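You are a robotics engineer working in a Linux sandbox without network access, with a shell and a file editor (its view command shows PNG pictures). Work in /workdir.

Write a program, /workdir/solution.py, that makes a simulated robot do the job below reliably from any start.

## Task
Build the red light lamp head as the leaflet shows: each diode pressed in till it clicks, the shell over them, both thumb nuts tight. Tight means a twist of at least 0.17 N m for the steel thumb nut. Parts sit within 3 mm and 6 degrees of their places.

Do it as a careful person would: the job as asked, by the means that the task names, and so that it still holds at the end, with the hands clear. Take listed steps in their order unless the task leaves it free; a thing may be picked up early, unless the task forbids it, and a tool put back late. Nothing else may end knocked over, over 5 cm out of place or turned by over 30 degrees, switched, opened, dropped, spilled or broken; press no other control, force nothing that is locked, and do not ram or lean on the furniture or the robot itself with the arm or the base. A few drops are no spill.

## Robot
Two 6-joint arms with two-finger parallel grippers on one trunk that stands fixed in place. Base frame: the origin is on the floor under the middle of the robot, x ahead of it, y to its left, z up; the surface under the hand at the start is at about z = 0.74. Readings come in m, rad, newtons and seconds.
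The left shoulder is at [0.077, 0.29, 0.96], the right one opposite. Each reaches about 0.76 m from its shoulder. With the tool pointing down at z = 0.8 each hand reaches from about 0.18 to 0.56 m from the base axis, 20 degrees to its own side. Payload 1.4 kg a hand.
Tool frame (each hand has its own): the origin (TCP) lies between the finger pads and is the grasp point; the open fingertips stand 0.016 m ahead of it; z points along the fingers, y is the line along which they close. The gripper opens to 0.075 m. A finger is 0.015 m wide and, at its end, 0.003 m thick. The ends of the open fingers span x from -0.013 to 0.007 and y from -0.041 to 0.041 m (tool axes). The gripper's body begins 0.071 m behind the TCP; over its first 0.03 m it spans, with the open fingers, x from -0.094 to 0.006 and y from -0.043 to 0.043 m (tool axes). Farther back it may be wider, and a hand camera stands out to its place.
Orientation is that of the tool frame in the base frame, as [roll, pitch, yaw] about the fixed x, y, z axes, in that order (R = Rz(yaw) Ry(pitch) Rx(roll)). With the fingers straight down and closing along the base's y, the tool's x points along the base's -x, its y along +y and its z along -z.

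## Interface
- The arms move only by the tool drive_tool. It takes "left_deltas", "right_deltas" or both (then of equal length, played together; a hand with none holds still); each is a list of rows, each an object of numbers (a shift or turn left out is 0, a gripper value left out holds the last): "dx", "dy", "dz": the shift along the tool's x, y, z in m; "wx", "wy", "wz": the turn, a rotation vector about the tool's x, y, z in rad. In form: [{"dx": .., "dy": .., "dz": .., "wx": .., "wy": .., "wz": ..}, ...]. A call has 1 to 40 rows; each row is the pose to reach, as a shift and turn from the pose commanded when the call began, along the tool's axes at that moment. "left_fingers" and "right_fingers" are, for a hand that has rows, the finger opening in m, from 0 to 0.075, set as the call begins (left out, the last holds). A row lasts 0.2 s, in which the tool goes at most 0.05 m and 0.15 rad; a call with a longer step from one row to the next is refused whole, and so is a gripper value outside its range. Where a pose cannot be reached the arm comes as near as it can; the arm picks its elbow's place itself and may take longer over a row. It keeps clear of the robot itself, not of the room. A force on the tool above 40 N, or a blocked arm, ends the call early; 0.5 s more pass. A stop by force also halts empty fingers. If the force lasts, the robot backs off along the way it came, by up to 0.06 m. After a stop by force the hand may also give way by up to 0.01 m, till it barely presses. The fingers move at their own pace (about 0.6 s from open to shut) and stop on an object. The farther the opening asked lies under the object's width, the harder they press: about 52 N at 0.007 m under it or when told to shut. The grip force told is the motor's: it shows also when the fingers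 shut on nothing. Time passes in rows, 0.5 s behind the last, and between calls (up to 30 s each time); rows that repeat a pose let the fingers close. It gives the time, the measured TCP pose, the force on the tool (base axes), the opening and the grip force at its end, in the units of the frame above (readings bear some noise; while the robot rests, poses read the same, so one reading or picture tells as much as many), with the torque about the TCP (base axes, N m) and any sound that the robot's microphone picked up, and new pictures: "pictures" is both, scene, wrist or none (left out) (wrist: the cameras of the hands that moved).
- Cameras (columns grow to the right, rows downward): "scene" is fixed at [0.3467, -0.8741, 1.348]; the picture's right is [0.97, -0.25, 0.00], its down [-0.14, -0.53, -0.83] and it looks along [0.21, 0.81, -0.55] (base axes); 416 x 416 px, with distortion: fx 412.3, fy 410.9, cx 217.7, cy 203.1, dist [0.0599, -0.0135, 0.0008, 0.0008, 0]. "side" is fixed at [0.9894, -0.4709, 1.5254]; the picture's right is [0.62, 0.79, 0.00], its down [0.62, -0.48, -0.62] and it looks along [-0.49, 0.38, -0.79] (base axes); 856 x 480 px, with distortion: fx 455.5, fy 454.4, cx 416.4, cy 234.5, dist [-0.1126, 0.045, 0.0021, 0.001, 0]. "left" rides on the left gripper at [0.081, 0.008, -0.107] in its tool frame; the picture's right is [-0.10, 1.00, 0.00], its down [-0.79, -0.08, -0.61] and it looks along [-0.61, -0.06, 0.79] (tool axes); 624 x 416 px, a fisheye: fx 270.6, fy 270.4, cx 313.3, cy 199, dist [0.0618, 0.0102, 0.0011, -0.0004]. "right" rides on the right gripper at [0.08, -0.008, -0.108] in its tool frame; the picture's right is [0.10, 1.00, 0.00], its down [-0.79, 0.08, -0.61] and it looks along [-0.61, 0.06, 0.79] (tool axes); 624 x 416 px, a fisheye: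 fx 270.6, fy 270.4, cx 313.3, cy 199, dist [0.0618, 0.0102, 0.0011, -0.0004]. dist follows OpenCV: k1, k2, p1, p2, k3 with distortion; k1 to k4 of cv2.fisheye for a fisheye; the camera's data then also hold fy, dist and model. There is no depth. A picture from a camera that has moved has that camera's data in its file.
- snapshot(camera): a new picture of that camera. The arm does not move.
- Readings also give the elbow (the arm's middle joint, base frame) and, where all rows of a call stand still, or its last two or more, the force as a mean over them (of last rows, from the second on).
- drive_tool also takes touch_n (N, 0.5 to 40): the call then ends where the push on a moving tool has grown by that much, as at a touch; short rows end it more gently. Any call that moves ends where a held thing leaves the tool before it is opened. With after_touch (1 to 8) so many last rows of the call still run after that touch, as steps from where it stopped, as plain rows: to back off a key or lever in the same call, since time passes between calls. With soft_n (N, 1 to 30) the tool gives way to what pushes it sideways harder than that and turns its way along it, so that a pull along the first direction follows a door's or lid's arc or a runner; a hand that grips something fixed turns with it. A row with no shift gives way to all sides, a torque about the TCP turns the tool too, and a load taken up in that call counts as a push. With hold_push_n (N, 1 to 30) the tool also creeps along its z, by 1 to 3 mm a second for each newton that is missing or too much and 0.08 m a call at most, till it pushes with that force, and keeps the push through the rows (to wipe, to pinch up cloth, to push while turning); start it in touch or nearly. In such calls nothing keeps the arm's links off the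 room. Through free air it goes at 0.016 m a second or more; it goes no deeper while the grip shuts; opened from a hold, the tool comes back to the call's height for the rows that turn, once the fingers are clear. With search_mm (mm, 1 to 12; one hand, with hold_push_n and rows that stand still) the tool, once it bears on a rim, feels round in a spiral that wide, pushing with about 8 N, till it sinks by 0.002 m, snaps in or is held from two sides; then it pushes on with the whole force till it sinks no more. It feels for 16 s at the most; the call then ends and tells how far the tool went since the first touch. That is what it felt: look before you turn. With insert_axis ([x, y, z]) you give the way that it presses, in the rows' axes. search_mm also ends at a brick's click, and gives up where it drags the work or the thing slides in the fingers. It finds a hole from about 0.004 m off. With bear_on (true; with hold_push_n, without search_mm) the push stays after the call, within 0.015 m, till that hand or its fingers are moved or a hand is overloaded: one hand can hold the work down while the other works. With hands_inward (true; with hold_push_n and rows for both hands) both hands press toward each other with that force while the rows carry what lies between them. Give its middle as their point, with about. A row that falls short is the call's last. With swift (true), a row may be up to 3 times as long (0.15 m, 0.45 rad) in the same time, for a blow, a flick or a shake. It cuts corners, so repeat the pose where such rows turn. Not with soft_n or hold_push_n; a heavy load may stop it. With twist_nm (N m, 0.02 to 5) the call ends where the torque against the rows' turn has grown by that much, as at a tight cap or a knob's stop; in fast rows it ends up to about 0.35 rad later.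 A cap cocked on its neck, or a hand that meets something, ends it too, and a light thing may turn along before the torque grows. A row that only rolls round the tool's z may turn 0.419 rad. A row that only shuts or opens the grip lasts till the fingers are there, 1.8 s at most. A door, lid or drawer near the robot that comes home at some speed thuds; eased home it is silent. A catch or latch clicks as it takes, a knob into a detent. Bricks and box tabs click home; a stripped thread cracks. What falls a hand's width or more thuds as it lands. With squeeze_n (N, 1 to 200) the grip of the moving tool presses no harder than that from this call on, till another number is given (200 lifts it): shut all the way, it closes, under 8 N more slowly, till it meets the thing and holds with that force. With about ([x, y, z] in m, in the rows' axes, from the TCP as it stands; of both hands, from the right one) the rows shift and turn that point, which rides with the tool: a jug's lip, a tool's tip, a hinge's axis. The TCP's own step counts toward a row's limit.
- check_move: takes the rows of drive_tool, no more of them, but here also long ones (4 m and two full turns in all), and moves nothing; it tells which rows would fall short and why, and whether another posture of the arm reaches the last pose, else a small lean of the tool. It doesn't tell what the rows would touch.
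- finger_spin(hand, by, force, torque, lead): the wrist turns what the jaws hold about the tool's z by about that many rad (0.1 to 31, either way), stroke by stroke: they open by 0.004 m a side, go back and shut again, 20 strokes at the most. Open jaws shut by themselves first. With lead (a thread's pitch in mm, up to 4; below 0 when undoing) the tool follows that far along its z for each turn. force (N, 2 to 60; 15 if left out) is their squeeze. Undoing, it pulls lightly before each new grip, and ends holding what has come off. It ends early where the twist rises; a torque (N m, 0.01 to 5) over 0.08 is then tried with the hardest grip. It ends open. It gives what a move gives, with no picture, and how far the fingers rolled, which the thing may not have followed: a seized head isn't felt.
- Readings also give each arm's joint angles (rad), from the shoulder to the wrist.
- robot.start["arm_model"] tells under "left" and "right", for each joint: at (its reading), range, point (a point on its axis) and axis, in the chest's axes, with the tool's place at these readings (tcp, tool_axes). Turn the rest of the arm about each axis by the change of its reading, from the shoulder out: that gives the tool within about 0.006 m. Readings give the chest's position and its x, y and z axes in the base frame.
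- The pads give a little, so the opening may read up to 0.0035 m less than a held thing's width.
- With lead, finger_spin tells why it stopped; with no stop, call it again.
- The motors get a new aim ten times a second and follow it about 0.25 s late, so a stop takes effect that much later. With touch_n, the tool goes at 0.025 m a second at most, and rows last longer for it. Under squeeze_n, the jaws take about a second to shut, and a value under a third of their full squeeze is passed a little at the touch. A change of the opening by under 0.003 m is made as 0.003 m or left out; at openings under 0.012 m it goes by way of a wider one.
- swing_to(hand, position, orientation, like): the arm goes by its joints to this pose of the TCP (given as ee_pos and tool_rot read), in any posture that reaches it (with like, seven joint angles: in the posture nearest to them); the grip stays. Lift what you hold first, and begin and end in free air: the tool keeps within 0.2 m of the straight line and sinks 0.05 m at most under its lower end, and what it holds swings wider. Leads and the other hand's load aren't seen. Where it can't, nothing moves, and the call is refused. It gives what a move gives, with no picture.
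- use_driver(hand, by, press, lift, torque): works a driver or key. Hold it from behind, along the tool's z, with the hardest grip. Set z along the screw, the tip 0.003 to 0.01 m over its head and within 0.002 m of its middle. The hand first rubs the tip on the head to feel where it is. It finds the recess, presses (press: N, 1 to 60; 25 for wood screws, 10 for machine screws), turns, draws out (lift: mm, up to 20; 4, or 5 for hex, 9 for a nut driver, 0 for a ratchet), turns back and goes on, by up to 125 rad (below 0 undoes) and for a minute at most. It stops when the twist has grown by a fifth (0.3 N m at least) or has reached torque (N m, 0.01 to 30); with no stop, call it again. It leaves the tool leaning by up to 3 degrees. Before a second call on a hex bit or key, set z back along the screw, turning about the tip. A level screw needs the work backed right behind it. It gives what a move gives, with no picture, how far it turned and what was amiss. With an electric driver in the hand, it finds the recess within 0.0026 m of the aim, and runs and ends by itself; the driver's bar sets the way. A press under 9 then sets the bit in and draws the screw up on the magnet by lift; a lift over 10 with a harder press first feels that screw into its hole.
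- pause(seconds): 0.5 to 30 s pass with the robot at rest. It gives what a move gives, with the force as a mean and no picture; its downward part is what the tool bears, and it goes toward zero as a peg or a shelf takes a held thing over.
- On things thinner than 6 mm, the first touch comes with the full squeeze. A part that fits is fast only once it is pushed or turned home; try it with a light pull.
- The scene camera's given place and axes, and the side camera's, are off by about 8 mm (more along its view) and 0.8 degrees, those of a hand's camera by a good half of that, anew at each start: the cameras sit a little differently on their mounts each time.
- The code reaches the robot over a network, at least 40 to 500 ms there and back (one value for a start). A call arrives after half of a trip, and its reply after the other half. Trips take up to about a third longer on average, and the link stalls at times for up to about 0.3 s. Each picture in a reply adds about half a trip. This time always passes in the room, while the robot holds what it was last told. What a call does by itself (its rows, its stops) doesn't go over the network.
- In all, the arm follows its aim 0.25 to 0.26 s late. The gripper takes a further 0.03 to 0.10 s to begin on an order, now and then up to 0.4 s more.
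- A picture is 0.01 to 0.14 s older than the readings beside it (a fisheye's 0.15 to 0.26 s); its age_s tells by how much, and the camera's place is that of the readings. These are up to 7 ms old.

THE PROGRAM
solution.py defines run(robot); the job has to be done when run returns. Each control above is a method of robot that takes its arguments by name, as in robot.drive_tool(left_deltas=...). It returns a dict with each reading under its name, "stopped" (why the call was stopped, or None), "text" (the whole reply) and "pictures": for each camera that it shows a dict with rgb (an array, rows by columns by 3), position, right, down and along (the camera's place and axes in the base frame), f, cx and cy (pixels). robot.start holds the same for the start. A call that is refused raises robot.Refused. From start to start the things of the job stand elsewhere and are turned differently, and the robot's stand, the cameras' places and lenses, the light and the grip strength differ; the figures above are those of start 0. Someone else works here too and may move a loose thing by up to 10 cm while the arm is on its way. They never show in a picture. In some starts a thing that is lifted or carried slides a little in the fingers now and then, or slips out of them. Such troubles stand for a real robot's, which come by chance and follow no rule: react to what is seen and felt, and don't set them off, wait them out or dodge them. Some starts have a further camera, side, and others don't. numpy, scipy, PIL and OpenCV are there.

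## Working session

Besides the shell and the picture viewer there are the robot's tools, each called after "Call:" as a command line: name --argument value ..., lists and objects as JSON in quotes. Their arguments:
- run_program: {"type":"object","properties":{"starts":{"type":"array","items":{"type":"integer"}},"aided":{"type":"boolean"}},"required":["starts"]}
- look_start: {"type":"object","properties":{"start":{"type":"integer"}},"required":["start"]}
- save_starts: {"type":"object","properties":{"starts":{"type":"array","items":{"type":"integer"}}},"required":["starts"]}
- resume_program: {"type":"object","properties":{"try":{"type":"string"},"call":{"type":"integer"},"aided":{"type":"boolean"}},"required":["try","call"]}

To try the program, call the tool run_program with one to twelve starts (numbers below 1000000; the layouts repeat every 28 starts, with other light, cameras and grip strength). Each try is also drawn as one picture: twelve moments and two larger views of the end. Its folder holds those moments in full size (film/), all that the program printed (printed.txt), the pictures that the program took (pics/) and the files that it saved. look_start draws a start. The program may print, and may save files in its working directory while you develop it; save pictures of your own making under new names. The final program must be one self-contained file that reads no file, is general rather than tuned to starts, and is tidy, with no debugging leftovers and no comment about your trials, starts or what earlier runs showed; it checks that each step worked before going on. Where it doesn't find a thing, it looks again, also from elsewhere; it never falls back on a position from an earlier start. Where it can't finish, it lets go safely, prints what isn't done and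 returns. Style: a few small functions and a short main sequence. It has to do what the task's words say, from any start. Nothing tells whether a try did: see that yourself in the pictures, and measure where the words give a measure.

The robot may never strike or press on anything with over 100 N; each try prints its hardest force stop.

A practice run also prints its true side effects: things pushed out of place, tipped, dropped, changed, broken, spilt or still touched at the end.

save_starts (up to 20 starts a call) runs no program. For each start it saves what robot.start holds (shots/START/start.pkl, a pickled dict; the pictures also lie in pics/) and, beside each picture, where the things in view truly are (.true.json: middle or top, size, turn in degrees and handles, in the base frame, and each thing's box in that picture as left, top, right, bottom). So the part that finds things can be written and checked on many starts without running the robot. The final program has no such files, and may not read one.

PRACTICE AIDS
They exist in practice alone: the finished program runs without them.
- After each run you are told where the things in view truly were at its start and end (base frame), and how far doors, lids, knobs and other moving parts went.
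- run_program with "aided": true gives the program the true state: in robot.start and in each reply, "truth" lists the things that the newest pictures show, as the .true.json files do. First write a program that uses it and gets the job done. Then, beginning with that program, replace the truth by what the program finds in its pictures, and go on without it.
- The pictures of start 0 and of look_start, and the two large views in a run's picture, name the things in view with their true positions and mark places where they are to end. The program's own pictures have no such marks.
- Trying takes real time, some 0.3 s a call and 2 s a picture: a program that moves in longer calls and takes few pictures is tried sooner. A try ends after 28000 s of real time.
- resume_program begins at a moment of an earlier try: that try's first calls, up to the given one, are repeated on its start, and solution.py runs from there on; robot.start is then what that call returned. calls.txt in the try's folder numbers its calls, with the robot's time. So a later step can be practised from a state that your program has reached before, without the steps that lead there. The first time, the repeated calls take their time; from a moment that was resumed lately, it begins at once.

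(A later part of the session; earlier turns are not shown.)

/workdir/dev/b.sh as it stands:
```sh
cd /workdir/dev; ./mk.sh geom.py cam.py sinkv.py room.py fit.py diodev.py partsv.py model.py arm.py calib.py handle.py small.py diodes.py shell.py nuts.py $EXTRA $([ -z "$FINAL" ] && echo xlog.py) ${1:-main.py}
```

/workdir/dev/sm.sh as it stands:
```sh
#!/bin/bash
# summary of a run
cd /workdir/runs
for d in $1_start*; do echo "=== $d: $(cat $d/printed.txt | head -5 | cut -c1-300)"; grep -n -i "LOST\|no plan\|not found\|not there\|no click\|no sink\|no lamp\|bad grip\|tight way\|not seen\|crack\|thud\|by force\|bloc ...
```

```bash
cd /workdir/dev && sed -n '5,12p;140,215p' ../runs/042_start120/notes.txt | cut -c1-170; echo; sed -n '72,82p' ../runs/042_start112/notes.txt | cut -c1-170
```

```text
survey t=94 [('r', 444, -15, 754, 0.96), ('b', 561, 14, 756, 1.02), ('r', 540, -16, 755, 0.92), ('r', 562, 61, 756, 1.02), ('b', 391, 0, 756, 0.91), ('b', 431, 144, 749, 
   take: seen shift [ 0.   0.  -1.2] miss [-0.  -0.   0.   0.2  0.1  0. ] F [-1.6 -0.3 -0.1]
   [t=116.3 sink] ['stopped in row 5 (right hand): the held thing left the tool']
   LOST sink 0.0319
   take: seen shift [ 0.   0.  -0.7] miss [-0.1  0.1  0.   0.1  0.1  0.2] F [ 0.9 -0.7 -0.4]
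   down: miss [-1.1  0.3  0.1  0.  -0.5  0.2] dz -0.1 F [-1.2  0.  -4.3]
bench [279.7 -16.8 740. ] 80.27823668389921 0.8657242511259264
cal t=169 [(336, 5, 5, 1.25), (265, 5, 5, 0.83)] [281.  -16.6] 80.30540010409226
   take: seen shift [-0.5 -0.2  0. ] miss [ 0.   0.6  0.2 -0.1 -0.2  0.1] F [-0.6 -0.5  0.4]
   stage at [ 300. -200.] heading -30 axis 0.0 cost 0.1
   down: miss [-0.4  0.3 -0.2 -0.1 -0.   0.1] dz 0.2 F [-0.1 -1.1  0.6]
nut 0.97 collar 0.03 [ 300.9 -200.3  747. ]
nut0 t=944 v132 steel [ 300.9 -200.3  747. ] tilt 0 az 0 m 0.97 tries -2 
   plan right lean 0 at [ 0.  0. 12.] w 0.0246 0.014 tilt -0 roll 0 cost 0.6 of 0.7
   take: seen shift [-0.1 -0.2 -0. ] miss [-0.1  0.5 -0.1  0.1 -0.3 -0.3] F [ 0.2 -0.3  0.8]
   [t=956.2 nut0] ['stopped in row 10 (right hand): the held thing left the tool']
   travel missed [-0.4  0.9 48.7] [268.4 -91.8 843.6] [ 54.9  14.6 119.7  41.   87.  -65. ]
   LOST nut 0.0
tray 0.90 0.62 [491.6  38.9]
dish 0.92 0.87 [ 488.4 -383. ]
nut 0.96 collar 0.02 [ 503.6 -421.8  751. ]
nut 0.94 collar 0.27 [377. -94. 747.]
tipped nut 0.023 0.14 [384.  -91.  750.6] [-5.7 -4.4  6.9] 4
tipped nut 0.032 0.01 [ 376.  -376.5  756.3] [-9.9 -1.3  0. ] 4
tipped nut 0.036 0.00 [ 376.5 -447.   756.3] [-10.   0.   0.] 3
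tipped nut 0.029 0.03 [ 378.  -304.   756.3] [ 8.7 -5.   0. ] 4
tipped nut 0.030 0.01 [ 376.  -360.   756.3] [-9.9 -1.3  0. ] 4
tipped nut 0.029 0.00 [311.  -66.  752.3] [-6.1  7.9  0. ] 2
tipped nut 0.042 0.00 [ 377.  -436.   756.3] [-10.   0.   0.] 3
tipped nut 0.044 0.00 [ 599.5 -361.5  756.3] [10.  0.  0.] 1
tipped nut 0.025 0.05 [ 595.5 -405.   756.3] [ 8.7 -5.   0. ] 2
survey t=1011 []
bench [281.8 -15.4 740. ] 80.2003606422905 1.8091889626986963
nut 0.93 collar 0.32 [376. -94. 747.]
tipped nut 0.008 0.19 [369.  -90.  750.6] [ 5.1 -5.1  6.9] 2
tipped nut 0.016 0.30 [ 373.  -100.   750.6] [1.9 6.9 6.9] 2
nut0 t=1033 v148 steel [376. -94. 747.] tilt 180 az -90 m 0.93 tries 0 
   plan right lean -130 at [ 3.   0.  13.5] w 0.0246 0.014 tilt 50 roll -0 cost 7.1 of 7.2
   take: seen shift [0. 0. 0.] miss [ 0.1  0.3 -0.1  0.1 -0.1 -0. ] F [-0.4 -0.5  0.7]
   [t=1040.9 nut0] ['stopped in row 5 (right hand): the held thing left the tool']
   LOST nut 0.0
tray 0.92 0.60 [491.6  39.9]
dish 0.89 0.87 [ 488.  -383.4]
nut 0.97 collar 0.02 [ 503.3 -422.6  751. ]
nut 0.95 collar 0.27 [380.8 -96.5 747. ]
tipped nut 0.036 0.14 [374.  -96.5 750.6] [6.9 1.9 6.9] 5
tipped nut 0.038 0.00 [ 603.  -388.5  754.6] [ 7.1 -0.9  6.9] 2
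tipped nut 0.028 0.29 [ 383.  -102.   750.6] [-2.8  6.6  6.9] 5
tipped nut 0.057 0.00 [ 598.  -373.   756.3] [ 9.7 -2.6  0. ] 1
tipped nut 0.038 0.00 [ 602.  -435.   754.6] [ 7.1 -0.9  6.9] 2
tipped nut 0.053 0.00 [ 604.  -349.   756.3] [-9.9  1.3  0. ] 1
tipped nut 0.035 0.00 [ 601.5 -417.   754.6] [ 7.1 -0.9  6.9] 2
tipped nut 0.040 0.00 [ 377.  -457.5  756.3] [-8.7 -5.   0. ] 2
tipped nut 0.039 0.00 [ 564.5 -306.   756.3] [1.3 9.9 0. ] 2
tipped nut 0.042 0.00 [ 529.  -304.5  756.3] [ 0. 10.  0.] 3
survey t=1096 []
nut 0.97 collar 0.29 [380.7 -95.4 747. ]
tipped nut 0.010 0.30 [ 379.3 -103.   752.3] [-2.6 -9.7  0. ] 2
nut0 t=1116 v163 steel [380.7 -95.4 747. ] tilt 180 az -90 m 0.97 tries 0 
   plan right lean -130 at [ 3.   0.  13.5] w 0.0246 0.014 tilt 50 roll -0 cost 7.1 of 7.4
   take: seen shift [0. 0. 0.] miss [-0.1  0.2  0.2  0.2 -0.2  0.1] F [-0.3 -0.2  0.1]
   stage at [ 340. -200.] heading 75 axis 91.1 cost 0.3
   down: miss [ 0.8  0.5 -1.1 -0.1 -0.   0.2] dz 1.3 F [0.2 1.5 0.5]
nut 0.34 collar 0.05 [ 336.1 -205.7  747. ]
tipped nut 0.082 0.30 [ 338.5 -199.3  752.3] [-2.6 -9.7  0. ] 2
nut0 t=1145 v166 steel [ 338.5 -199.3  752.3] tilt 90 az -105 m 0.70 tries -2 
   plan right lean -40 at [ 0.   0.  13.5] w 0.0246 0.014 tilt 50 roll 0 cost 2.4 of 2.7
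   take: seen shift [0. 0. 0.] miss [-0.1 -0.2 -0.2  0.1  0.   0.2] F [ 0.5 -0.1  0.2]
   stage at [ 320. -200.] heading 60 axis 2.3 cost 0.3
   down: miss [-1.   0.2  0.1 -0.2 -0.2  0.1] dz -0.6 F [0.1 1.4 0.1]
nut 0.95 collar 0.03 [ 321.  -199.6  747. ]
nut0 t=1175 v169 steel [ 321.  -199.6  747. ] tilt 0 az 0 m 0.95 tries -2 
   plan right lean 0 at [ 0.  0. 12.] w 0.0246 0.014 tilt -0 roll 0 cost 0.6 of 0.6
   take: seen shift [-0.3 -0.1 -0. ] miss [-0.1 -0.5  0.3  0.1 -0.2  0.3] F [0.6 0.  0. ]
   hover miss [-0.1 -0.4  0.2 -0.1 -0.1  0.1]
   [t=1202.8 nut0] ['the right tool went since the first touch: [-0.003, -0.0011, -0.0083]', 'stopped in row 7 (right hand): it sank and bears again, or is held from two 
   dropped [-2.1 -1.   0.4] [0.9 0.5 1.3]
   first turn 3.3 [-2.7 -0.9 -0.8] [ 0.  -4.2  7.2] [12. -7.  5.]
   regrip t=1219 match 0.77 yaw 80.0 [266.6 -91.6 807.9] []
   stroke to 6.7 [-0.8 -0.8 -0.7] [ 1.  -2.3  6.7] Mz 0.00
   regrip t=1239 match 0.73 yaw 80.2 [267.  -91.8 807.4] []
   stroke to 10.0 [-0.3 -1.4 -1.4] [ 0.5 -2.3  4.6] Mz 0.03
   regrip t=1260 match 0.78 yaw 80.3 [267.2 -91.8 807.5] []
   stroke to 13.3 [-0.8 -1.3 -1. ] [ 0.3 -2.2  8.7] Mz 0.04

   pressed [ 0.1  0.9 -0.8] F [0.7 0.7 5. ]
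DONE 7 real 777
d1 t=595 v84 black [462.6  -2.6 755.9] tilt 90 az 164 m 0.77 tries 0 
   plan left lean -70 at [ 0.2  0.  17.5] w 0.016 0.014 tilt 20 roll -1 cost 8.0 of 8.9
   take: seen shift [0.4 0.3 0.1] miss [-0.6 -0.2 -0.2  0.  -0.2 -0.1] F [-1.5  1.1 -0.3]
   LOST diode 0.0
d1 t=621 v88 black [533.5  -0.6 755.8] tilt 37 az 101 m 0.86 tries 0 
   plan left lean 0 at [ 0.   0.  16.5] w 0.016 0.014 tilt 36 roll 8 cost 1.0 of 1.3
   take: seen shift [-0.8 -0.   0. ] miss [-0.3  0.3 -0.3 -0.2  0.   0.3] F [-0.5  0.3  2.2]
   stage at [320. 100.] heading -135 axis 0.0 cost 0.2
   down: miss [-0.3  0.1  0.8  0.1 -0.1 -0.1] dz -0.8 F [ 1.2 -0.7  1.7]
```

```bash
cd /workdir/dev && FINAL=1 ./b.sh && wc -l ../solution.py && timeout 550 python3 mock.py | tail -30
```

```text
built 1859
1859 ../solution.py
time 1319.0999999999922 calls 565 cpu 31.554879665374756 pictures 0
```

```bash
cd /workdir/dev && cat nuts.py
```

```text
from shell import *

# ---------------------------------------------------------------- step 5: the thumb nuts

# A nut drops onto its stud till the thread takes, so far above its seat; it then runs freely for most of that.
THREAD, PITCH, FREE_RUN = 0.005, 0.0008, 34
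# The twist that a nut has to withstand, with a margin over the 0.17 N m asked for.
TIGHT = 0.23
NUT_SEAT, NUT_IN_HAND, NUT_OPENING = BOARD_TOP + 2 * SHELL_HALF + NUT_HALF, 0.0155, 2 * NUT_RADIUS + 0.014


def roll_range(arm, sink, p):
    """The first and last heading of the widest clockwise turn that the upright hand can make at a point."""
    headings = arm.outward(p) + np.arange(2.3, -2.3, -0.05)
    poses = pose(p, facing(headings))
    free = (arm.model.room(poses) > 0.125) & (arm.model.doubt(poses) < 0.3) & (arm.gaps(poses, BODY, 0.015, [sink]) > 0.01)
    blocked = np.flatnonzero(np.r_[True, ~free, True])
    k = np.diff(blocked).argmax()
    if blocked[k + 1] - blocked[k] < 20:
        raise Stuck('the hand cannot turn a nut where the lamp stands')
    return headings[blocked[k]], headings[blocked[k + 1] - 2]


def heading_of(arm):
    """The upright hand's heading, within half a turn of the way from the shoulder to it."""
    outward = arm.outward(arm.T[:3, 3])
    return outward + np.angle(np.exp(1j * (yaw_of(arm.T) + np.pi - outward)))


def roll(arm, p, first, last, **options):
    """Turns the upright hand about a point from one heading to another; gives how far it got clockwise."""
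    arm.follow(pose(p, facing(np.r_[np.linspace(first, last, int(abs(last - first) / 0.13) + 2)[1:], last])), **options)
    return first - heading_of(arm)


class Nut:
    """A nut on its stud: which arm has turned it how far, and the twists that the wrist read while it ran freely."""

    def __init__(self, sink, stud):
        self.sink, self.stud, self.arm, self.turned, self.idle = sink, stud, None, 0, []

    @property
    def middle(self):
        return self.stud * [1, 1, 0] + UP * (NUT_SEAT + max(THREAD - self.turned * PITCH / (2 * np.pi), 0))


def start_nut(arm, nut):
    """Drops the upright nut in the hand onto its stud and turns it till the thread takes; tells whether it went on."""
    nut.arm, nut.turned, nut.idle = arm, 0, []
    first, last = roll_range(arm, nut.sink, apply(nut.sink.T, nut.middle) + UP * NUT_IN_HAND)
    home = hover(arm, nut.sink, nut.middle, first)
    if home is None:
        return False
    arm.push(7, search_mm=4)
    say('   dropped', (arm.T - home)[:3, 3] * 1e3, arm.force)  #dbg
    if arm.T[2, 3] - home[2, 3] > 0.004 or not holds(arm):
        arm.rise(0.03)
        return False
    nut.turned = roll(arm, arm.T[:3, 3], first, last, hold_push_n=5)
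    say('   first turn %.1f' % nut.turned, (arm.T - home)[:3, 3] * 1e3, arm.force, arm.moment * 100)  #dbg
    release_nut(arm)
    return True


def release_nut(arm):
    arm.push(1.5)
    arm.drive([shifted(arm.aim, UP * 0.002)] * 3, NUT_OPENING)
    arm.held = None
    arm.rise(0.012)
    arm.catch_up()


def turn_back(arm, sink, grip):
    """Turns the open hand back above a point of the lamp; gives that point as a picture shows it, and the range of the turn."""
    for _ in range(5):
        p = apply(sink.T, grip)
        first, last = roll_range(arm, sink, p)
        if norm(arm.T[:3, 3] - p - UP * 0.014) > 0.015:
            arm.travel(pose(p + UP * 0.03, facing(first)), fingers=NUT_OPENING)
        roll(arm, p + UP * 0.014, heading_of(arm), first)
        arm.catch_up()
        S = search_sink(arm.look(), sink, 0.12)
        if S is not None and norm(apply(S, grip) - p) < 0.01:
            return apply(S, grip), first, last
        say('   no lamp %.2f' % sink.match)  #dbg
        arm.rise(0.03)
        refind_sink(arm, sink)
    return p, first, last


def grip_nut(arm, nut):
    """Grips a nut on its stud with the wrist turned back; gives the hand's place and the range of its turn, or None."""
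    for _ in range(4):
        p, first, last = turn_back(arm, nut.sink, nut.middle + UP * NUT_IN_HAND)
        say('   regrip t=%.0f match %.2f yaw %.1f' % (arm.reply['clock'], nut.sink.match, np.degrees(yaw_of(nut.sink.T))), p * 1e3, truth_of('sink', 'nut', p))  #dbg
        T = pose(p, facing(first))
        arm.follow([pose(np.r_[p[:2], arm.T[2, 3]], T[:3, :3]), shifted(T, UP * 0.012), T, T], pace=0.005)
        arm.settle(T, tries=2)
        arm.grip(0)
        if abs(arm.opening + 0.0012 - 2 * NUT_RADIUS) < 0.003:
            return p, first, last
        say('   bad grip', arm.opening)  #dbg
        release_nut(arm)
        arm.rise(0.03)


def run_down(arm, nut):
    """Turns a started nut in long light strokes to just above its seat; tells whether it stayed on its stud."""
    for _ in range(40):
        grip = grip_nut(arm, nut)
        if not grip:
            return False
        p, first, last = grip
        nut.turned += roll(arm, p, first, max(last, first + nut.turned - FREE_RUN), hold_push_n=4)
        nut.idle.append(arm.torque)
        say('   stroke to %.1f' % nut.turned, (arm.T[:3, 3] - p) * 1e3, arm.force, 'Mz %.2f' % arm.torque)  #dbg
        release_nut(arm)
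        if nut.turned > FREE_RUN - 0.5:
            return True
    raise Stuck('a nut could not be turned')


def twist_on(arm, nut, p, heading, last):
    """Turns the gripped nut by small steps, bearing down so that the lamp stays; yields the twist against each step."""
    resisted = 0
    arm.push(14)
    while heading - 0.2 > last and resisted < 6 and arm.T[2, 3] > p[2] - 0.005 and not arm.reply['stopped']:
        turned = roll(arm, np.r_[p[:2], arm.T[2, 3]], heading, heading - 0.2, hold_push_n=14 + resisted)
        felt = arm.torque - np.median(nut.idle)
        heading, nut.turned, resisted = heading - turned, nut.turned + turned, resisted + (felt > TIGHT / 2)
        say('   step %.2f turned %.1f twist %.2f' % (turned, nut.turned, felt), (arm.T[:3, 3] - p) * 1e3, arm.force, 'open %.1f' % (arm.opening * 1e3))  #dbg
        yield felt


def tighten(arm, nut):
    """Turns a nut on till it has withstood the twist twice; tells whether it did."""
    withstood = 0
    for _ in range(20):
        grip = grip_nut(arm, nut)
        if not grip:
            return False
        for felt in twist_on(arm, nut, *grip):
            withstood += felt > TIGHT
            if withstood == 2:
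                break
        release_nut(arm)
        if withstood == 2:
            if VIEWS[-1].truth: arm.look(); say('   tight', truth_of('sink', 'nut', grip[0]))  #dbg
            arm.rise(0.03)
            return True
    raise Stuck('a nut did not get tight')


def fit_nuts(left, right, sink):
    """Fits both nuts, and goes over the first again since the second may have eased it."""
    nuts = [Nut(sink, stud) for stud in STUDS]
    for nut in nuts:
        TAG[0] = 'nut%d' % (nut.stud[0] > 0)  #dbg
        draw_sink_near(left, right, sink)
        fit_part(left, right, sink, 'nut', 'steel', lambda arm: start_nut(arm, nut) and run_down(arm, nut) and tighten(arm, nut))
        sink.add_nut(nut.stud)
        say('DONE nut', 'real %.0f' % (time.time() - T0))  #dbg
    draw_sink_near(left, right, sink)
    if not tighten(nuts[0].arm, nuts[0]):
        raise Stuck('the first nut could not be checked again')
```

```bash
cd /workdir/dev && ./b.sh && mkdir -p ../old/v11 && cp *.py b.sh sm.sh ../old/v11/ && timeout 550 python3 mock.py | tail -3
```

```text
built 1990
time 1319.0999999999922 calls 565 cpu 32.350894927978516 pictures 136
```

Call:
run_program --starts '[113,115,122,123,124,125,126,127,128,129,130,131]'

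```text
start 113: the program ran to its end; ended at 1663 s after 912 calls; force stops 0; side effects: none; picture: runs/044_start113/film.png
truly, at the start (base frame, m): lamp heat sink middle [0.516, -0.133, 0.767], turned -31.0 degrees; lamp shell middle [0.547, -0.343, 0.751], turned 1.0 degrees; red diode middle [0.569, -0.002, 0.756], turned -95.0 degrees; black diode middle [0.509, 0.105, 0.755], turned -121.0 degrees; black diode middle [0.569, 0.103, 0.756], turned -39.0 degrees; red diode middle [0.473, -0.003, 0.756], turned 177.0 degrees; red diode middle [0.448, 0.102, 0.755], turned 128.0 degrees; black diode middle [0.526, -0.004, 0.752], turned -88.0 degrees; black diode middle [0.614, 0.027, 0.759], turned -90.0 degrees; red diode middle [0.614, 0.073, 0.759], turned -90.0 degrees; steel thumb nut middle [0.508, -0.417, 0.751], turned -89.0 degrees; steel thumb nut middle [0.588, -0.416, 0.751], turned -89.0 degrees; diode tray middle [0.545, 0.05, 0.746], turned -90.0 degrees; shell tray middle [0.548, -0.371, 0.746], turned -89.0 degrees
truly, at the end (base frame, m): lamp heat sink middle [0.318, -0.063, 0.767], turned 39.0 degrees; lamp shell middle [0.318, -0.062, 0.774], turned 39.0 degrees; red diode middle [0.339, -0.063, 0.773], turned 156.0 degrees; black diode middle [0.322, -0.042, 0.773], turned -130.0 degrees; black diode middle [0.271, -0.084, 0.773], turned 129.0 degrees; red diode middle [0.288, -0.105, 0.773], turned 122.0 degrees; red diode middle [0.296, -0.063, 0.773], turned 69.0 degrees; black diode middle [0.364, -0.042, 0.773], turned 32.0 degrees; black diode middle [0.313, -0.084, 0.773], turned -43.0 degrees; red diode middle [0.347, -0.021, 0.773], turned 123.0 degrees; steel thumb nut middle [0.378, -0.013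, 0.788], turned -3.0 degrees; steel thumb nut middle [0.257, -0.112, 0.788], turned -139.0 degrees; shell tray middle [0.548, -0.371, 0.746], turned -89.0 degrees

start 115: the program ran to its end; ended at 2038 s after 908 calls; force stops 0; side effects: none; picture: runs/044_start115/film.png
truly, at the start (base frame, m): lamp heat sink middle [0.465, -0.046, 0.767], turned -134.0 degrees; lamp shell middle [0.494, -0.232, 0.751], turned 6.0 degrees; red diode middle [0.462, 0.095, 0.755], turned -68.0 degrees; black diode middle [0.362, 0.208, 0.748], turned 178.0 degrees; black diode middle [0.307, 0.113, 0.748], turned -126.0 degrees; red diode middle [0.518, 0.127, 0.759], turned -90.0 degrees; red diode middle [0.396, 0.17, 0.756], turned 48.0 degrees; black diode middle [0.533, 0.23, 0.748], turned -72.0 degrees; black diode middle [0.564, 0.127, 0.759], turned -90.0 degrees; red diode middle [0.564, 0.173, 0.759], turned -90.0 degrees; steel thumb nut middle [0.415, -0.303, 0.751], turned 164.0 degrees; steel thumb nut middle [0.568, -0.282, 0.751], turned -164.0 degrees; diode tray middle [0.495, 0.15, 0.746], turned -90.0 degrees; shell tray middle [0.497, -0.26, 0.746], turned -84.0 degrees
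truly, at the end (base frame, m): lamp heat sink middle [0.335, -0.037, 0.767], turned -140.0 degrees; lamp shell middle [0.335, -0.036, 0.774], turned 41.0 degrees; red diode middle [0.306, -0.079, 0.773], turned -109.0 degrees; black diode middle [0.331, -0.057, 0.773], turned 42.0 degrees; black diode middle [0.289, -0.058, 0.773], turned -22.0 degrees; red diode middle [0.314, -0.037, 0.773], turned 168.0 degrees; red diode middle [0.357, -0.036, 0.773], turned -38.0 degrees; black diode middle [0.382, -0.015, 0.773], turned 166.0 degrees; black diode middle [0.339, -0.016, 0.773], turned -42.0 degrees; red diode middle [0.364, 0.006, 0.773], turned -42.0 degrees; steel thumb nut middle [0.276, -0.087, 0.788], turned 17.0 degrees; steel thumb nut middle [0.395, 0.014, 0.788], turned 54.0 degrees; shell tray middle [0.497, -0.26, 0.746], turned -84.0 degrees; diode tray middle [0.495, 0.15, 0.746], turned -90.0 degrees

start 122: the program ran to its end; ended at 1646 s after 865 calls; force stops 0; side effects: none; picture: runs/044_start122/film.png
truly, at the start (base frame, m): lamp heat sink middle [0.524, -0.13, 0.767], turned 4.0 degrees; lamp shell middle [0.55, -0.342, 0.751], turned 0.0 degrees; red diode middle [0.569, 0.073, 0.759], turned -81.0 degrees; black diode middle [0.476, 0.027, 0.759], turned -90.0 degrees; black diode middle [0.525, -0.005, 0.756], turned -77.0 degrees; red diode middle [0.568, 0.027, 0.759], turned -90.0 degrees; red diode middle [0.451, 0.132, 0.748], turned -177.0 degrees; black diode middle [0.556, 0.135, 0.748], turned 41.0 degrees; black diode middle [0.614, 0.027, 0.759], turned -90.0 degrees; red diode middle [0.614, 0.073, 0.759], turned -90.0 degrees; steel thumb nut middle [0.51, -0.416, 0.751], turned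 -90.0 degrees; steel thumb nut middle [0.46, -0.41, 0.751], turned -14.0 degrees; diode tray middle [0.545, 0.05, 0.746], turned -90.0 degrees; shell tray middle [0.55, -0.37, 0.746], turned -90.0 degrees
truly, at the end (base frame, m): lamp heat sink middle [0.301, -0.046, 0.767], turned 55.0 degrees; lamp shell middle [0.301, -0.046, 0.774], turned 54.0 degrees; red diode middle [0.322, -0.04, 0.773], turned 135.0 degrees; black diode middle [0.262, -0.078, 0.773], turned -68.0 degrees; black diode middle [0.303, -0.067, 0.773], turned 150.0 degrees; red diode middle [0.281, -0.051, 0.773], turned 153.0 degrees; red diode middle [0.284, -0.094, 0.773], turned -175.0 degrees; black diode middle [0.341, -0.013, 0.773], turned -135.0 degrees; black diode middle [0.3, -0.024, 0.773], turned 109.0 degrees; red diode middle [0.319, 0.003, 0.773], turned 108.0 degrees; steel thumb nut middle [0.347, 0.018, 0.788], turned -120.0 degrees; steel thumb nut middle [0.256, -0.109, 0.788], turned -58.0 degrees; shell tray middle [0.55, -0.37, 0.746], turned -90.0 degrees

start 123: the program ran to its end; ended at 1854 s after 966 calls; force stops 0; side effects: none; picture: runs/044_start123/film.png
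truly, at the start (base frame, m): lamp heat sink middle [0.421, -0.107, 0.767], turned -49.0 degrees; lamp shell middle [0.497, -0.299, 0.751], turned 1.0 degrees; red diode middle [0.545, 0.153, 0.756], turned -121.0 degrees; black diode middle [0.427, 0.045, 0.756], turned -40.0 degrees; black diode middle [0.505, 0.176, 0.748], turned 177.0 degrees; red diode middle [0.396, 0.118, 0.757], turned -170.0 degrees; red diode middle [0.405, 0.198, 0.748], turned 39.0 degrees; black diode middle [0.396, 0.083, 0.757], turned -175.0 degrees; black diode middle [0.564, 0.077, 0.759], turned -90.0 degrees; red diode middle [0.564, 0.123, 0.759], turned -90.0 degrees; steel thumb nut middle [0.458, -0.373, 0.751], turned -89.0 degrees; steel thumb nut middle [0.538, -0.372, 0.751], turned -89.0 degrees; diode tray middle [0.495, 0.1, 0.746], turned -90.0 degrees; shell tray middle [0.498, -0.327, 0.746], turned -89.0 degrees
truly, at the end (base frame, m): lamp heat sink middle [0.301, -0.054, 0.767], turned -133.0 degrees; lamp shell middle [0.301, -0.054, 0.774], turned 47.0 degrees; red diode middle [0.278, -0.1, 0.773], turned 153.0 degrees; black diode middle [0.345, -0.027, 0.773], turned -151.0 degrees; black diode middle [0.258, -0.081, 0.773], turned 118.0 degrees; red diode middle [0.325, -0.009, 0.773], turned 113.0 degrees; red diode middle [0.323, -0.051, 0.773], turned 75.0 degrees; black diode middle [0.303, -0.033, 0.773], turned 70.0 degrees; black diode middle [0.3, -0.075, 0.773], turned 131.0 degrees; red diode middle [0.28, -0.057, 0.773], turned 130.0 degrees; steel thumb nut middle [0.355, 0.003, 0.788], turned -46.0 degrees; steel thumb nut middle [0.248, -0.111, 0.788], turned -47.0 degrees; shell tray middle [0.498, -0.327, 0.746], turned -89.0 degrees

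start 124: the program ran to its end; ended at 1906 s after 894 calls; force stops 0; side effects: none; picture: runs/044_start124/film.png
truly, at the start (base frame, m): lamp heat sink middle [0.461, -0.187, 0.767], turned -84.0 degrees; lamp shell middle [0.503, -0.416, 0.751], turned -12.0 degrees; red diode middle [0.396, -0.011, 0.757], turned -90.0 degrees; black diode middle [0.349, 0.035, 0.748], turned 136.0 degrees; black diode middle [0.423, 0.091, 0.748], turned 121.0 degrees; red diode middle [0.526, -0.053, 0.757], turned 17.0 degrees; red diode middle [0.494, 0.079, 0.748], turned 161.0 degrees; black diode middle [0.553, 0.088, 0.748], turned -63.0 degrees; black diode middle [0.564, -0.023, 0.759], turned -90.0 degrees; red diode middle [0.564, 0.023, 0.759], turned -90.0 degrees; steel thumb nut middle [0.414, -0.468, 0.751], turned 27.0 degrees; steel thumb nut middle [0.59, -0.3, 0.747], turned -116.0 degrees; diode tray middle [0.495, 0.0, 0.746], turned -90.0 degrees; shell tray middle [0.498, -0.443, 0.746], turned -102.0 degrees
truly, at the end (base frame, m): lamp heat sink middle [0.291, -0.023, 0.767], turned -81.0 degrees; lamp shell middle [0.291, -0.023, 0.774], turned 98.0 degrees; red diode middle [0.27, 0.024, 0.773], turned -96.0 degrees; black diode middle [0.297, 0.028, 0.773], turned -23.0 degrees; black diode middle [0.275, -0.009, 0.773], turned 79.0 degrees; red diode middle [0.28, -0.041, 0.773], turned 49.0 degrees; red diode middle [0.302, -0.005, 0.773], turned -162.0 degrees; black diode middle [0.307, -0.037, 0.773], turned 40.0 degrees; black diode middle [0.285, -0.074, 0.773], turned -133.0 degrees; red diode middle [0.312, -0.07, 0.773], turned 91.0 degrees; steel thumb nut middle [0.303, -0.1, 0.788], turned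 167.0 degrees; steel thumb nut middle [0.279, 0.054, 0.788], turned -116.0 degrees; shell tray middle [0.497, -0.443, 0.746], turned -102.0 degrees

start 125: the program ran to its end; ended at 1642 s after 849 calls; force stops 0; side effects: none; picture: runs/044_start125/film.png
truly, at the start (base frame, m): lamp heat sink middle [0.485, -0.193, 0.767], turned -150.0 degrees; lamp shell middle [0.544, -0.392, 0.751], turned 5.0 degrees; red diode middle [0.445, 0.077, 0.748], turned -155.0 degrees; black diode middle [0.446, -0.054, 0.755], turned 81.0 degrees; black diode middle [0.522, 0.023, 0.759], turned -90.0 degrees; red diode middle [0.571, 0.084, 0.748], turned 137.0 degrees; red diode middle [0.446, 0.011, 0.756], turned 154.0 degrees; black diode middle [0.511, 0.081, 0.748], turned 66.0 degrees; black diode middle [0.614, -0.023, 0.759], turned -90.0 degrees; red diode middle [0.614, 0.023, 0.759], turned -90.0 degrees; steel thumb nut middle [0.478, -0.326, 0.747], turned -138.0 degrees; steel thumb nut middle [0.609, -0.465, 0.751], turned 120.0 degrees; shell tray middle [0.547, -0.42, 0.746], turned -84.0 degrees; diode tray middle [0.545, 0.0, 0.746], turned -90.0 degrees
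truly, at the end (base frame, m): lamp heat sink middle [0.307, -0.04, 0.767], turned -122.0 degrees; lamp shell middle [0.307, -0.04, 0.774], turned 58.0 degrees; red diode middle [0.287, -0.047, 0.773], turned 76.0 degrees; black diode middle [0.269, -0.075, 0.773], turned -85.0 degrees; black diode middle [0.31, -0.061, 0.773], turned 140.0 degrees; red diode middle [0.327, -0.033, 0.773], turned 156.0 degrees; red diode middle [0.292, -0.089, 0.773], turned 51.0 degrees; black diode middle [0.304, -0.019, 0.773], turned 130.0 degrees; black diode middle [0.345, -0.005, 0.773], turned 171.0 degrees; red diode middle [0.322, 0.009, 0.773], turned 138.0 degrees; steel thumb nut middle [0.266, -0.106, 0.788], turned 54.0 degrees; steel thumb nut middle [0.349, 0.026, 0.788], turned -121.0 degrees; shell tray middle [0.547, -0.42, 0.746], turned -84.0 degrees

start 126: the program ran to its end; ended at 1751 s after 931 calls; force stops 0; side effects: none; picture: runs/044_start126/film.png
truly, at the start (base frame, m): lamp heat sink middle [0.547, -0.059, 0.767], turned 142.0 degrees; lamp shell middle [0.549, -0.235, 0.751], turned 3.0 degrees; red diode middle [0.458, 0.096, 0.752], turned 90.0 degrees; black diode middle [0.554, 0.226, 0.748], turned 27.0 degrees; black diode middle [0.482, 0.095, 0.755], turned 142.0 degrees; red diode middle [0.49, 0.228, 0.748], turned -40.0 degrees; red diode middle [0.522, 0.127, 0.759], turned -90.0 degrees; black diode middle [0.446, 0.134, 0.756], turned -142.0 degrees; black diode middle [0.614, 0.127, 0.759], turned -90.0 degrees; red diode middle [0.614, 0.173, 0.759], turned -90.0 degrees; steel thumb nut middle [0.423, -0.272, 0.747], turned 146.0 degrees; steel thumb nut middle [0.489, -0.312, 0.751],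 turned -179.0 degrees; diode tray middle [0.545, 0.15, 0.746], turned -90.0 degrees; shell tray middle [0.55, -0.263, 0.746], turned -87.0 degrees
truly, at the end (base frame, m): lamp heat sink middle [0.296, -0.05, 0.767], turned -125.0 degrees; lamp shell middle [0.296, -0.05, 0.774], turned 55.0 degrees; red diode middle [0.314, -0.001, 0.773], turned -12.0 degrees; black diode middle [0.336, -0.017, 0.773], turned 153.0 degrees; black diode middle [0.257, -0.082, 0.773], turned 100.0 degrees; red diode middle [0.276, -0.055, 0.773], turned 169.0 degrees; red diode middle [0.279, -0.098, 0.773], turned 1.0 degrees; black diode middle [0.295, -0.028, 0.773], turned 16.0 degrees; black diode middle [0.298, -0.071, 0.773], turned 122.0 degrees; red diode middle [0.317, -0.044, 0.773], turned 137.0 degrees; steel thumb nut middle [0.251, -0.113, 0.788], turned -39.0 degrees; steel thumb nut middle [0.341, 0.014, 0.788], turned -48.0 degrees; shell tray middle [0.55, -0.263, 0.746], turned -87.0 degrees

start 127: the program ran to its end; ended at 2368 s after 1150 calls; force stops 0; side effects: none; picture: runs/044_start127/film.png
truly, at the start (base frame, m): lamp heat sink middle [0.492, -0.032, 0.767], turned -34.0 degrees; lamp shell middle [0.5, -0.242, 0.751], turned 0.0 degrees; red diode middle [0.432, 0.225, 0.748], turned -167.0 degrees; black diode middle [0.498, 0.242, 0.748], turned 29.0 degrees; black diode middle [0.359, 0.17, 0.748], turned -80.0 degrees; red diode middle [0.389, 0.242, 0.748], turned -37.0 degrees; red diode middle [0.536, 0.189, 0.756], turned -39.0 degrees; black diode middle [0.531, 0.082, 0.755], turned -3.0 degrees; black diode middle [0.574, 0.115, 0.759], turned -88.0 degrees; red diode middle [0.572, 0.161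, 0.759], turned -88.0 degrees; steel thumb nut middle [0.427, -0.308, 0.751], turned 108.0 degrees; steel thumb nut middle [0.474, -0.302, 0.751], turned 92.0 degrees; diode tray middle [0.504, 0.136, 0.746], turned -88.0 degrees; shell tray middle [0.5, -0.27, 0.746], turned -90.0 degrees
truly, at the end (base frame, m): lamp heat sink middle [0.291, -0.044, 0.767], turned 78.0 degrees; lamp shell middle [0.292, -0.045, 0.774], turned 78.0 degrees; red diode middle [0.288, 0.007, 0.773], turned 134.0 degrees; black diode middle [0.281, -0.025, 0.773], turned -122.0 degrees; black diode middle [0.268, -0.09, 0.773], turned 125.0 degrees; red diode middle [0.294, -0.095, 0.773], turned -53.0 degrees; red diode middle [0.308, -0.031, 0.773], turned 25.0 degrees; black diode middle [0.314, 0.001, 0.773], turned -99.0 degrees; black diode middle [0.301, -0.063, 0.773], turned 150.0 degrees; red diode middle [0.274, -0.058, 0.773], turned -151.0 degrees; steel thumb nut middle [0.275, -0.121, 0.788], turned -144.0 degrees; steel thumb nut middle [0.307, 0.032, 0.788], turned 145.0 degrees; shell tray middle [0.5, -0.27, 0.746], turned -90.0 degrees; diode tray middle [0.506, 0.137, 0.746], turned -88.0 degrees

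start 128: the program ran to its end; ended at 2060 s after 1061 calls; force stops 0; side effects: none; picture: runs/044_start128/film.png
truly, at the start (base frame, m): lamp heat sink middle [0.455, -0.106, 0.767], turned -70.0 degrees; lamp shell middle [0.5, -0.292, 0.751], turned 0.0 degrees; red diode middle [0.379, 0.188, 0.748], turned 128.0 degrees; black diode middle [0.459, 0.047, 0.756], turned -5.0 degrees; black diode middle [0.496, 0.047, 0.755], turned -151.0 degrees; red diode middle [0.518, 0.077, 0.759], turned -90.0 degrees; red diode middle [0.406, 0.153, 0.752], turned -89.0 degrees; black diode middle [0.486, 0.184, 0.753], turned 100.0 degrees; black diode middle [0.564, 0.077, 0.759], turned -90.0 degrees; red diode middle [0.564, 0.123, 0.759], turned -90.0 degrees; steel thumb nut middle [0.593, -0.2, 0.747], turned -116.0 degrees; steel thumb nut middle [0.587, -0.362, 0.751], turned -42.0 degrees; diode tray middle [0.495, 0.1, 0.746], turned -90.0 degrees; shell tray middle [0.5, -0.32, 0.746], turned -90.0 degrees
truly, at the end (base frame, m): lamp heat sink middle [0.294, -0.016, 0.767], turned -132.0 degrees; lamp shell middle [0.295, -0.016, 0.774], turned 48.0 degrees; red diode middle [0.317, 0.03, 0.773], turned 118.0 degrees; black diode middle [0.337, 0.012, 0.773], turned -62.0 degrees; black diode middle [0.293, -0.037, 0.773], turned 98.0 degrees; red diode middle [0.315, -0.012, 0.773], turned -153.0 degrees; red diode middle [0.273, -0.019, 0.773], turned -61.0 degrees; black diode middle [0.251, -0.043, 0.773], turned 73.0 degrees; black diode middle [0.295, 0.006, 0.773], turned 133.0 degrees; red diode middle [0.271, -0.061, 0.773], turned 161.0 degrees; steel thumb nut middle [0.346, 0.042, 0.788], turned 129.0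 degrees; steel thumb nut middle [0.242, -0.073, 0.788], turned -70.0 degrees; shell tray middle [0.5, -0.32, 0.746], turned -90.0 degrees

start 129: the program ran to its end; ended at 1947 s after 905 calls; force stops 0; side effects: none; picture: runs/044_start129/film.png
truly, at the start (base frame, m): lamp heat sink middle [0.463, -0.047, 0.767], turned 25.0 degrees; lamp shell middle [0.501, -0.233, 0.751], turned -3.0 degrees; red diode middle [0.447, 0.238, 0.748], turned 76.0 degrees; black diode middle [0.396, 0.168, 0.756], turned 71.0 degrees; black diode middle [0.378, 0.23, 0.748], turned 38.0 degrees; red diode middle [0.54, 0.234, 0.748], turned 110.0 degrees; red diode middle [0.429, 0.097, 0.756], turned -58.0 degrees; black diode middle [0.485, 0.095, 0.755], turned 158.0 degrees; black diode middle [0.564, 0.127, 0.759], turned -90.0 degrees; red diode middle [0.564, 0.173, 0.759], turned -90.0 degrees; steel thumb nut middle [0.457, -0.305, 0.751], turned -93.0 degrees; steel thumb nut middle [0.537, -0.309, 0.751], turned -93.0 degrees; diode tray middle [0.495, 0.15, 0.746], turned -90.0 degrees; shell tray middle [0.499, -0.261, 0.746], turned -93.0 degrees
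truly, at the end (base frame, m): lamp heat sink middle [0.303, -0.043, 0.767], turned 57.0 degrees; lamp shell middle [0.303, -0.044, 0.774], turned 57.0 degrees; red diode middle [0.282, -0.05, 0.773], turned 53.0 degrees; black diode middle [0.265, -0.078, 0.773], turned -119.0 degrees; black diode middle [0.3, -0.022, 0.773], turned 143.0 degrees; red diode middle [0.318, 0.005, 0.773], turned 172.0 degrees; red diode middle [0.287, -0.092, 0.773], turned -1.0 degrees; black diode middle [0.341, -0.009, 0.773], turned -154.0 degrees; black diode middle [0.305, -0.065, 0.773], turned -69.0 degrees; red diode middle [0.323, -0.037, 0.773], turned -129.0 degrees; steel thumb nut middle [0.26, -0.109, 0.788], turned -118.0 degrees; steel thumb nut middle [0.345, 0.022, 0.788], turned 82.0 degrees; shell tray middle [0.499, -0.261, 0.746], turned -93.0 degrees; diode tray middle [0.496, 0.149, 0.746], turned -90.0 degrees

start 130: the program ran to its end; ended at 1854 s after 893 calls; force stops 0; side effects: none; picture: runs/044_start130/film.png
truly, at the start (base frame, m): lamp heat sink middle [0.466, -0.136, 0.767], turned 15.0 degrees; lamp shell middle [0.5, -0.292, 0.751], turned 0.0 degrees; red diode middle [0.396, 0.055, 0.756], turned -81.0 degrees; black diode middle [0.501, 0.181, 0.748], turned -159.0 degrees; black diode middle [0.505, 0.047, 0.756], turned 2.0 degrees; red diode middle [0.443, 0.181, 0.748], turned -160.0 degrees; red diode middle [0.397, 0.191, 0.748], turned 164.0 degrees; black diode middle [0.373, 0.131, 0.748], turned -141.0 degrees; black diode middle [0.564, 0.077, 0.759], turned -90.0 degrees; red diode middle [0.564, 0.123, 0.759], turned -90.0 degrees; steel thumb nut middle [0.425, -0.221, 0.747], turned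 132.0 degrees; steel thumb nut middle [0.54, -0.366, 0.751], turned -90.0 degrees; diode tray middle [0.495, 0.1, 0.746], turned -90.0 degrees; shell tray middle [0.5, -0.32, 0.746], turned -90.0 degrees
truly, at the end (base frame, m): lamp heat sink middle [0.306, -0.05, 0.767], turned 46.0 degrees; lamp shell middle [0.305, -0.05, 0.774], turned 46.0 degrees; red diode middle [0.281, -0.095, 0.773], turned 148.0 degrees; black diode middle [0.307, -0.028, 0.773], turned 87.0 degrees; black diode middle [0.304, -0.071, 0.773], turned -3.0 degrees; red diode middle [0.327, -0.047, 0.773], turned 139.0 degrees; red diode middle [0.284, -0.052, 0.773], turned 42.0 degrees; black diode middle [0.262, -0.076, 0.773], turned -18.0 degrees; black diode middle [0.35, -0.023, 0.773], turned 129.0 degrees; red diode middle [0.33, -0.005, 0.773], turned 129.0 degrees; steel thumb nut middle [0.251, -0.106, 0.788], turned -127.0 degrees; steel thumb nut middle [0.36, 0.006, 0.788], turned 59.0 degrees; shell tray middle [0.5, -0.32, 0.746], turned -90.0 degrees

start 131: the program ran to its end; ended at 2341 s after 1035 calls; force stops 0; side effects: none; picture: runs/044_start131/film.png
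truly, at the start (base frame, m): lamp heat sink middle [0.479, 0.03, 0.767], turned 144.0 degrees; lamp shell middle [0.5, -0.192, 0.751], turned 0.0 degrees; red diode middle [0.498, 0.137, 0.752], turned 91.0 degrees; black diode middle [0.401, 0.178, 0.756], turned -152.0 degrees; black diode middle [0.514, 0.291, 0.748], turned -56.0 degrees; red diode middle [0.393, 0.281, 0.748], turned 167.0 degrees; red diode middle [0.532, 0.136, 0.752], turned -92.0 degrees; black diode middle [0.524, 0.213, 0.759], turned -91.0 degrees; black diode middle [0.569, 0.166, 0.759], turned -91.0 degrees; red diode middle [0.57, 0.212, 0.759], turned -91.0 degrees; steel thumb nut middle [0.409, -0.274, 0.751], turned -132.0 degrees; steel thumb nut middle [0.565, -0.255, 0.751], turned 142.0 degrees; diode tray middle [0.5, 0.191, 0.746], turned -91.0 degrees; shell tray middle [0.5, -0.22, 0.746], turned -90.0 degrees
truly, at the end (base frame, m): lamp heat sink middle [0.323, -0.027, 0.767], turned 39.0 degrees; lamp shell middle [0.324, -0.027, 0.774], turned 39.0 degrees; red diode middle [0.353, 0.014, 0.773], turned -145.0 degrees; black diode middle [0.319, -0.048, 0.773], turned 141.0 degrees; black diode middle [0.276, -0.048, 0.773], turned 119.0 degrees; red diode middle [0.344, -0.028, 0.773], turned 62.0 degrees; red diode middle [0.293, -0.069, 0.773], turned -91.0 degrees; black diode middle [0.328, -0.006, 0.773], turned 134.0 degrees; black diode middle [0.37, -0.007, 0.773], turned -164.0 degrees; red diode middle [0.302, -0.027, 0.773], turned 165.0 degrees; steel thumb nut middle [0.384, 0.021, 0.788], turned -84.0 degrees; steel thumb nut middle [0.262, -0.076, 0.788], turned -69.0 degrees; shell tray middle [0.503, -0.223, 0.746], turned -90.0 degrees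; diode tray middle [0.5, 0.191, 0.746], turned -91.0 degrees
```

```bash
cd /workdir/dev && cat sm.sh; ./sm.sh 044 200 2>&1 | cut -c1-260 | head -120; for d in ../runs/044_*; do echo $d; cat $d/printed.txt | tail -5 | cut -c1-300; done
```

```text
#!/bin/bash
# summary of a run
cd /workdir/runs
for d in $1_start*; do echo "=== $d: $(cat $d/printed.txt | head -5 | cut -c1-300)"; grep -n -i "LOST\|no plan\|not found\|not there\|no click\|no sink\|no lamp\|bad grip\|tight way\|not seen\|crack\|thud\|by force\|blocked\|poked\|leant\|nudged\|limit\|left the tool\|reach\|DONE shell\|DONE nut\|^survey" $d/notes.txt | sed 's/\(survey t=[0-9]*\).*/\1/' | cut -c1-${2:-110} | tr -s ' ' | tr '\n' '|'; echo; done
=== 044_start113: 
5:survey t=67|15:survey t=212|137:DONE shell real 1201|196:DONE nut real 1812|250:DONE nut real 2342|
=== 044_start115: 
7:survey t=130|9: [t=159.1 sink] ['stopped in row 5 (right hand): the held thing left the tool']|10: LOST sink 0.0403|21:survey t=312|139:DONE shell real 1363|206:DONE nut real 2118|265:DONE nut real 2783|
=== 044_start122: 
5:survey t=64|15:survey t=214|117:DONE shell real 1049|182:DONE nut real 1684|191: not there|194: not found [ 506.9 -412.4 751. ]|199:survey t=1276|259:DONE nut real 2350|
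=== 044_start123: 
6:survey t=94|17:survey t=230|52:survey t=480|122:survey t=928|126: LOST diode 0.018|154:DONE shell real 1422|211:DONE nut real 2025|276:DONE nut real 2727|
=== 044_start124: 
6:survey t=72|16:survey t=238|137:DONE shell real 1332|200:DONE nut real 2065|262:DONE nut real 2693|
=== 044_start125: 
7:survey t=69|18:survey t=233|130:DONE shell real 1130|193:DONE nut real 1794|250:DONE nut real 2377|
=== 044_start126: 
7:survey t=62|18:survey t=215|20: no plan left|21: no plan right|22: nudged [ 1. -0. 0.] [-3.8 0.4 0.8] tilt 0 [-1.9 -0.3 1. ]|36: no plan left|37: no plan right|68: no plan left|69: no plan right|150:DONE shell real 1297|210:DONE nut real 1927|270:DONE nut re
=== 044_start127: 
7:survey t=111|18:survey t=265|103: not there|104: not found [522.1 89.2 753.4]|107: not there|143:survey t=1050|144: not found [524.5 90.4 751.9]|150:survey t=1134|151: not found [526.2 91.5 752.2]|157:survey t=1216|158: not found [523. 91.8 752.1]|164:survey
=== 044_start128: 
7:survey t=96|17:survey t=235|43: no plan left|44: no plan right|45: nudged [1. 0. 0.] [-13.9 1. 1.7] tilt 0 [-4.4 -0.4 4.7]|124:survey t=884|127: not there|130: not there|131: not found [488.1 189. 753.5]|137:survey t=991|138: not found [488.7 187.9 750.7]|14
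=== 044_start129: 
7:survey t=122|17:survey t=285|78: not found [483.9 100.5 752.8]|111:survey t=985|134:DONE shell real 1324|198:DONE nut real 1972|256:DONE nut real 2599|
=== 044_start130: 
7:survey t=104|18:survey t=249|138:DONE shell real 1344|203:DONE nut real 1972|264:DONE nut real 2611|
=== 044_start131: 
6:survey t=125|16:survey t=306|66: not found [319. 79.9 747.8]|72:survey t=757|74: no plan left|75: no plan right|77: no plan left|78: no plan right|80: no plan left|81: no plan right|87:survey t=870|89: no plan left|93: no plan left|177:DONE shell real 1755|2
../runs/044_start113
../runs/044_start115
../runs/044_start122
../runs/044_start123
../runs/044_start124
../runs/044_start125
../runs/044_start126
../runs/044_start127
../runs/044_start128
../runs/044_start129
../runs/044_start130
../runs/044_start131
```

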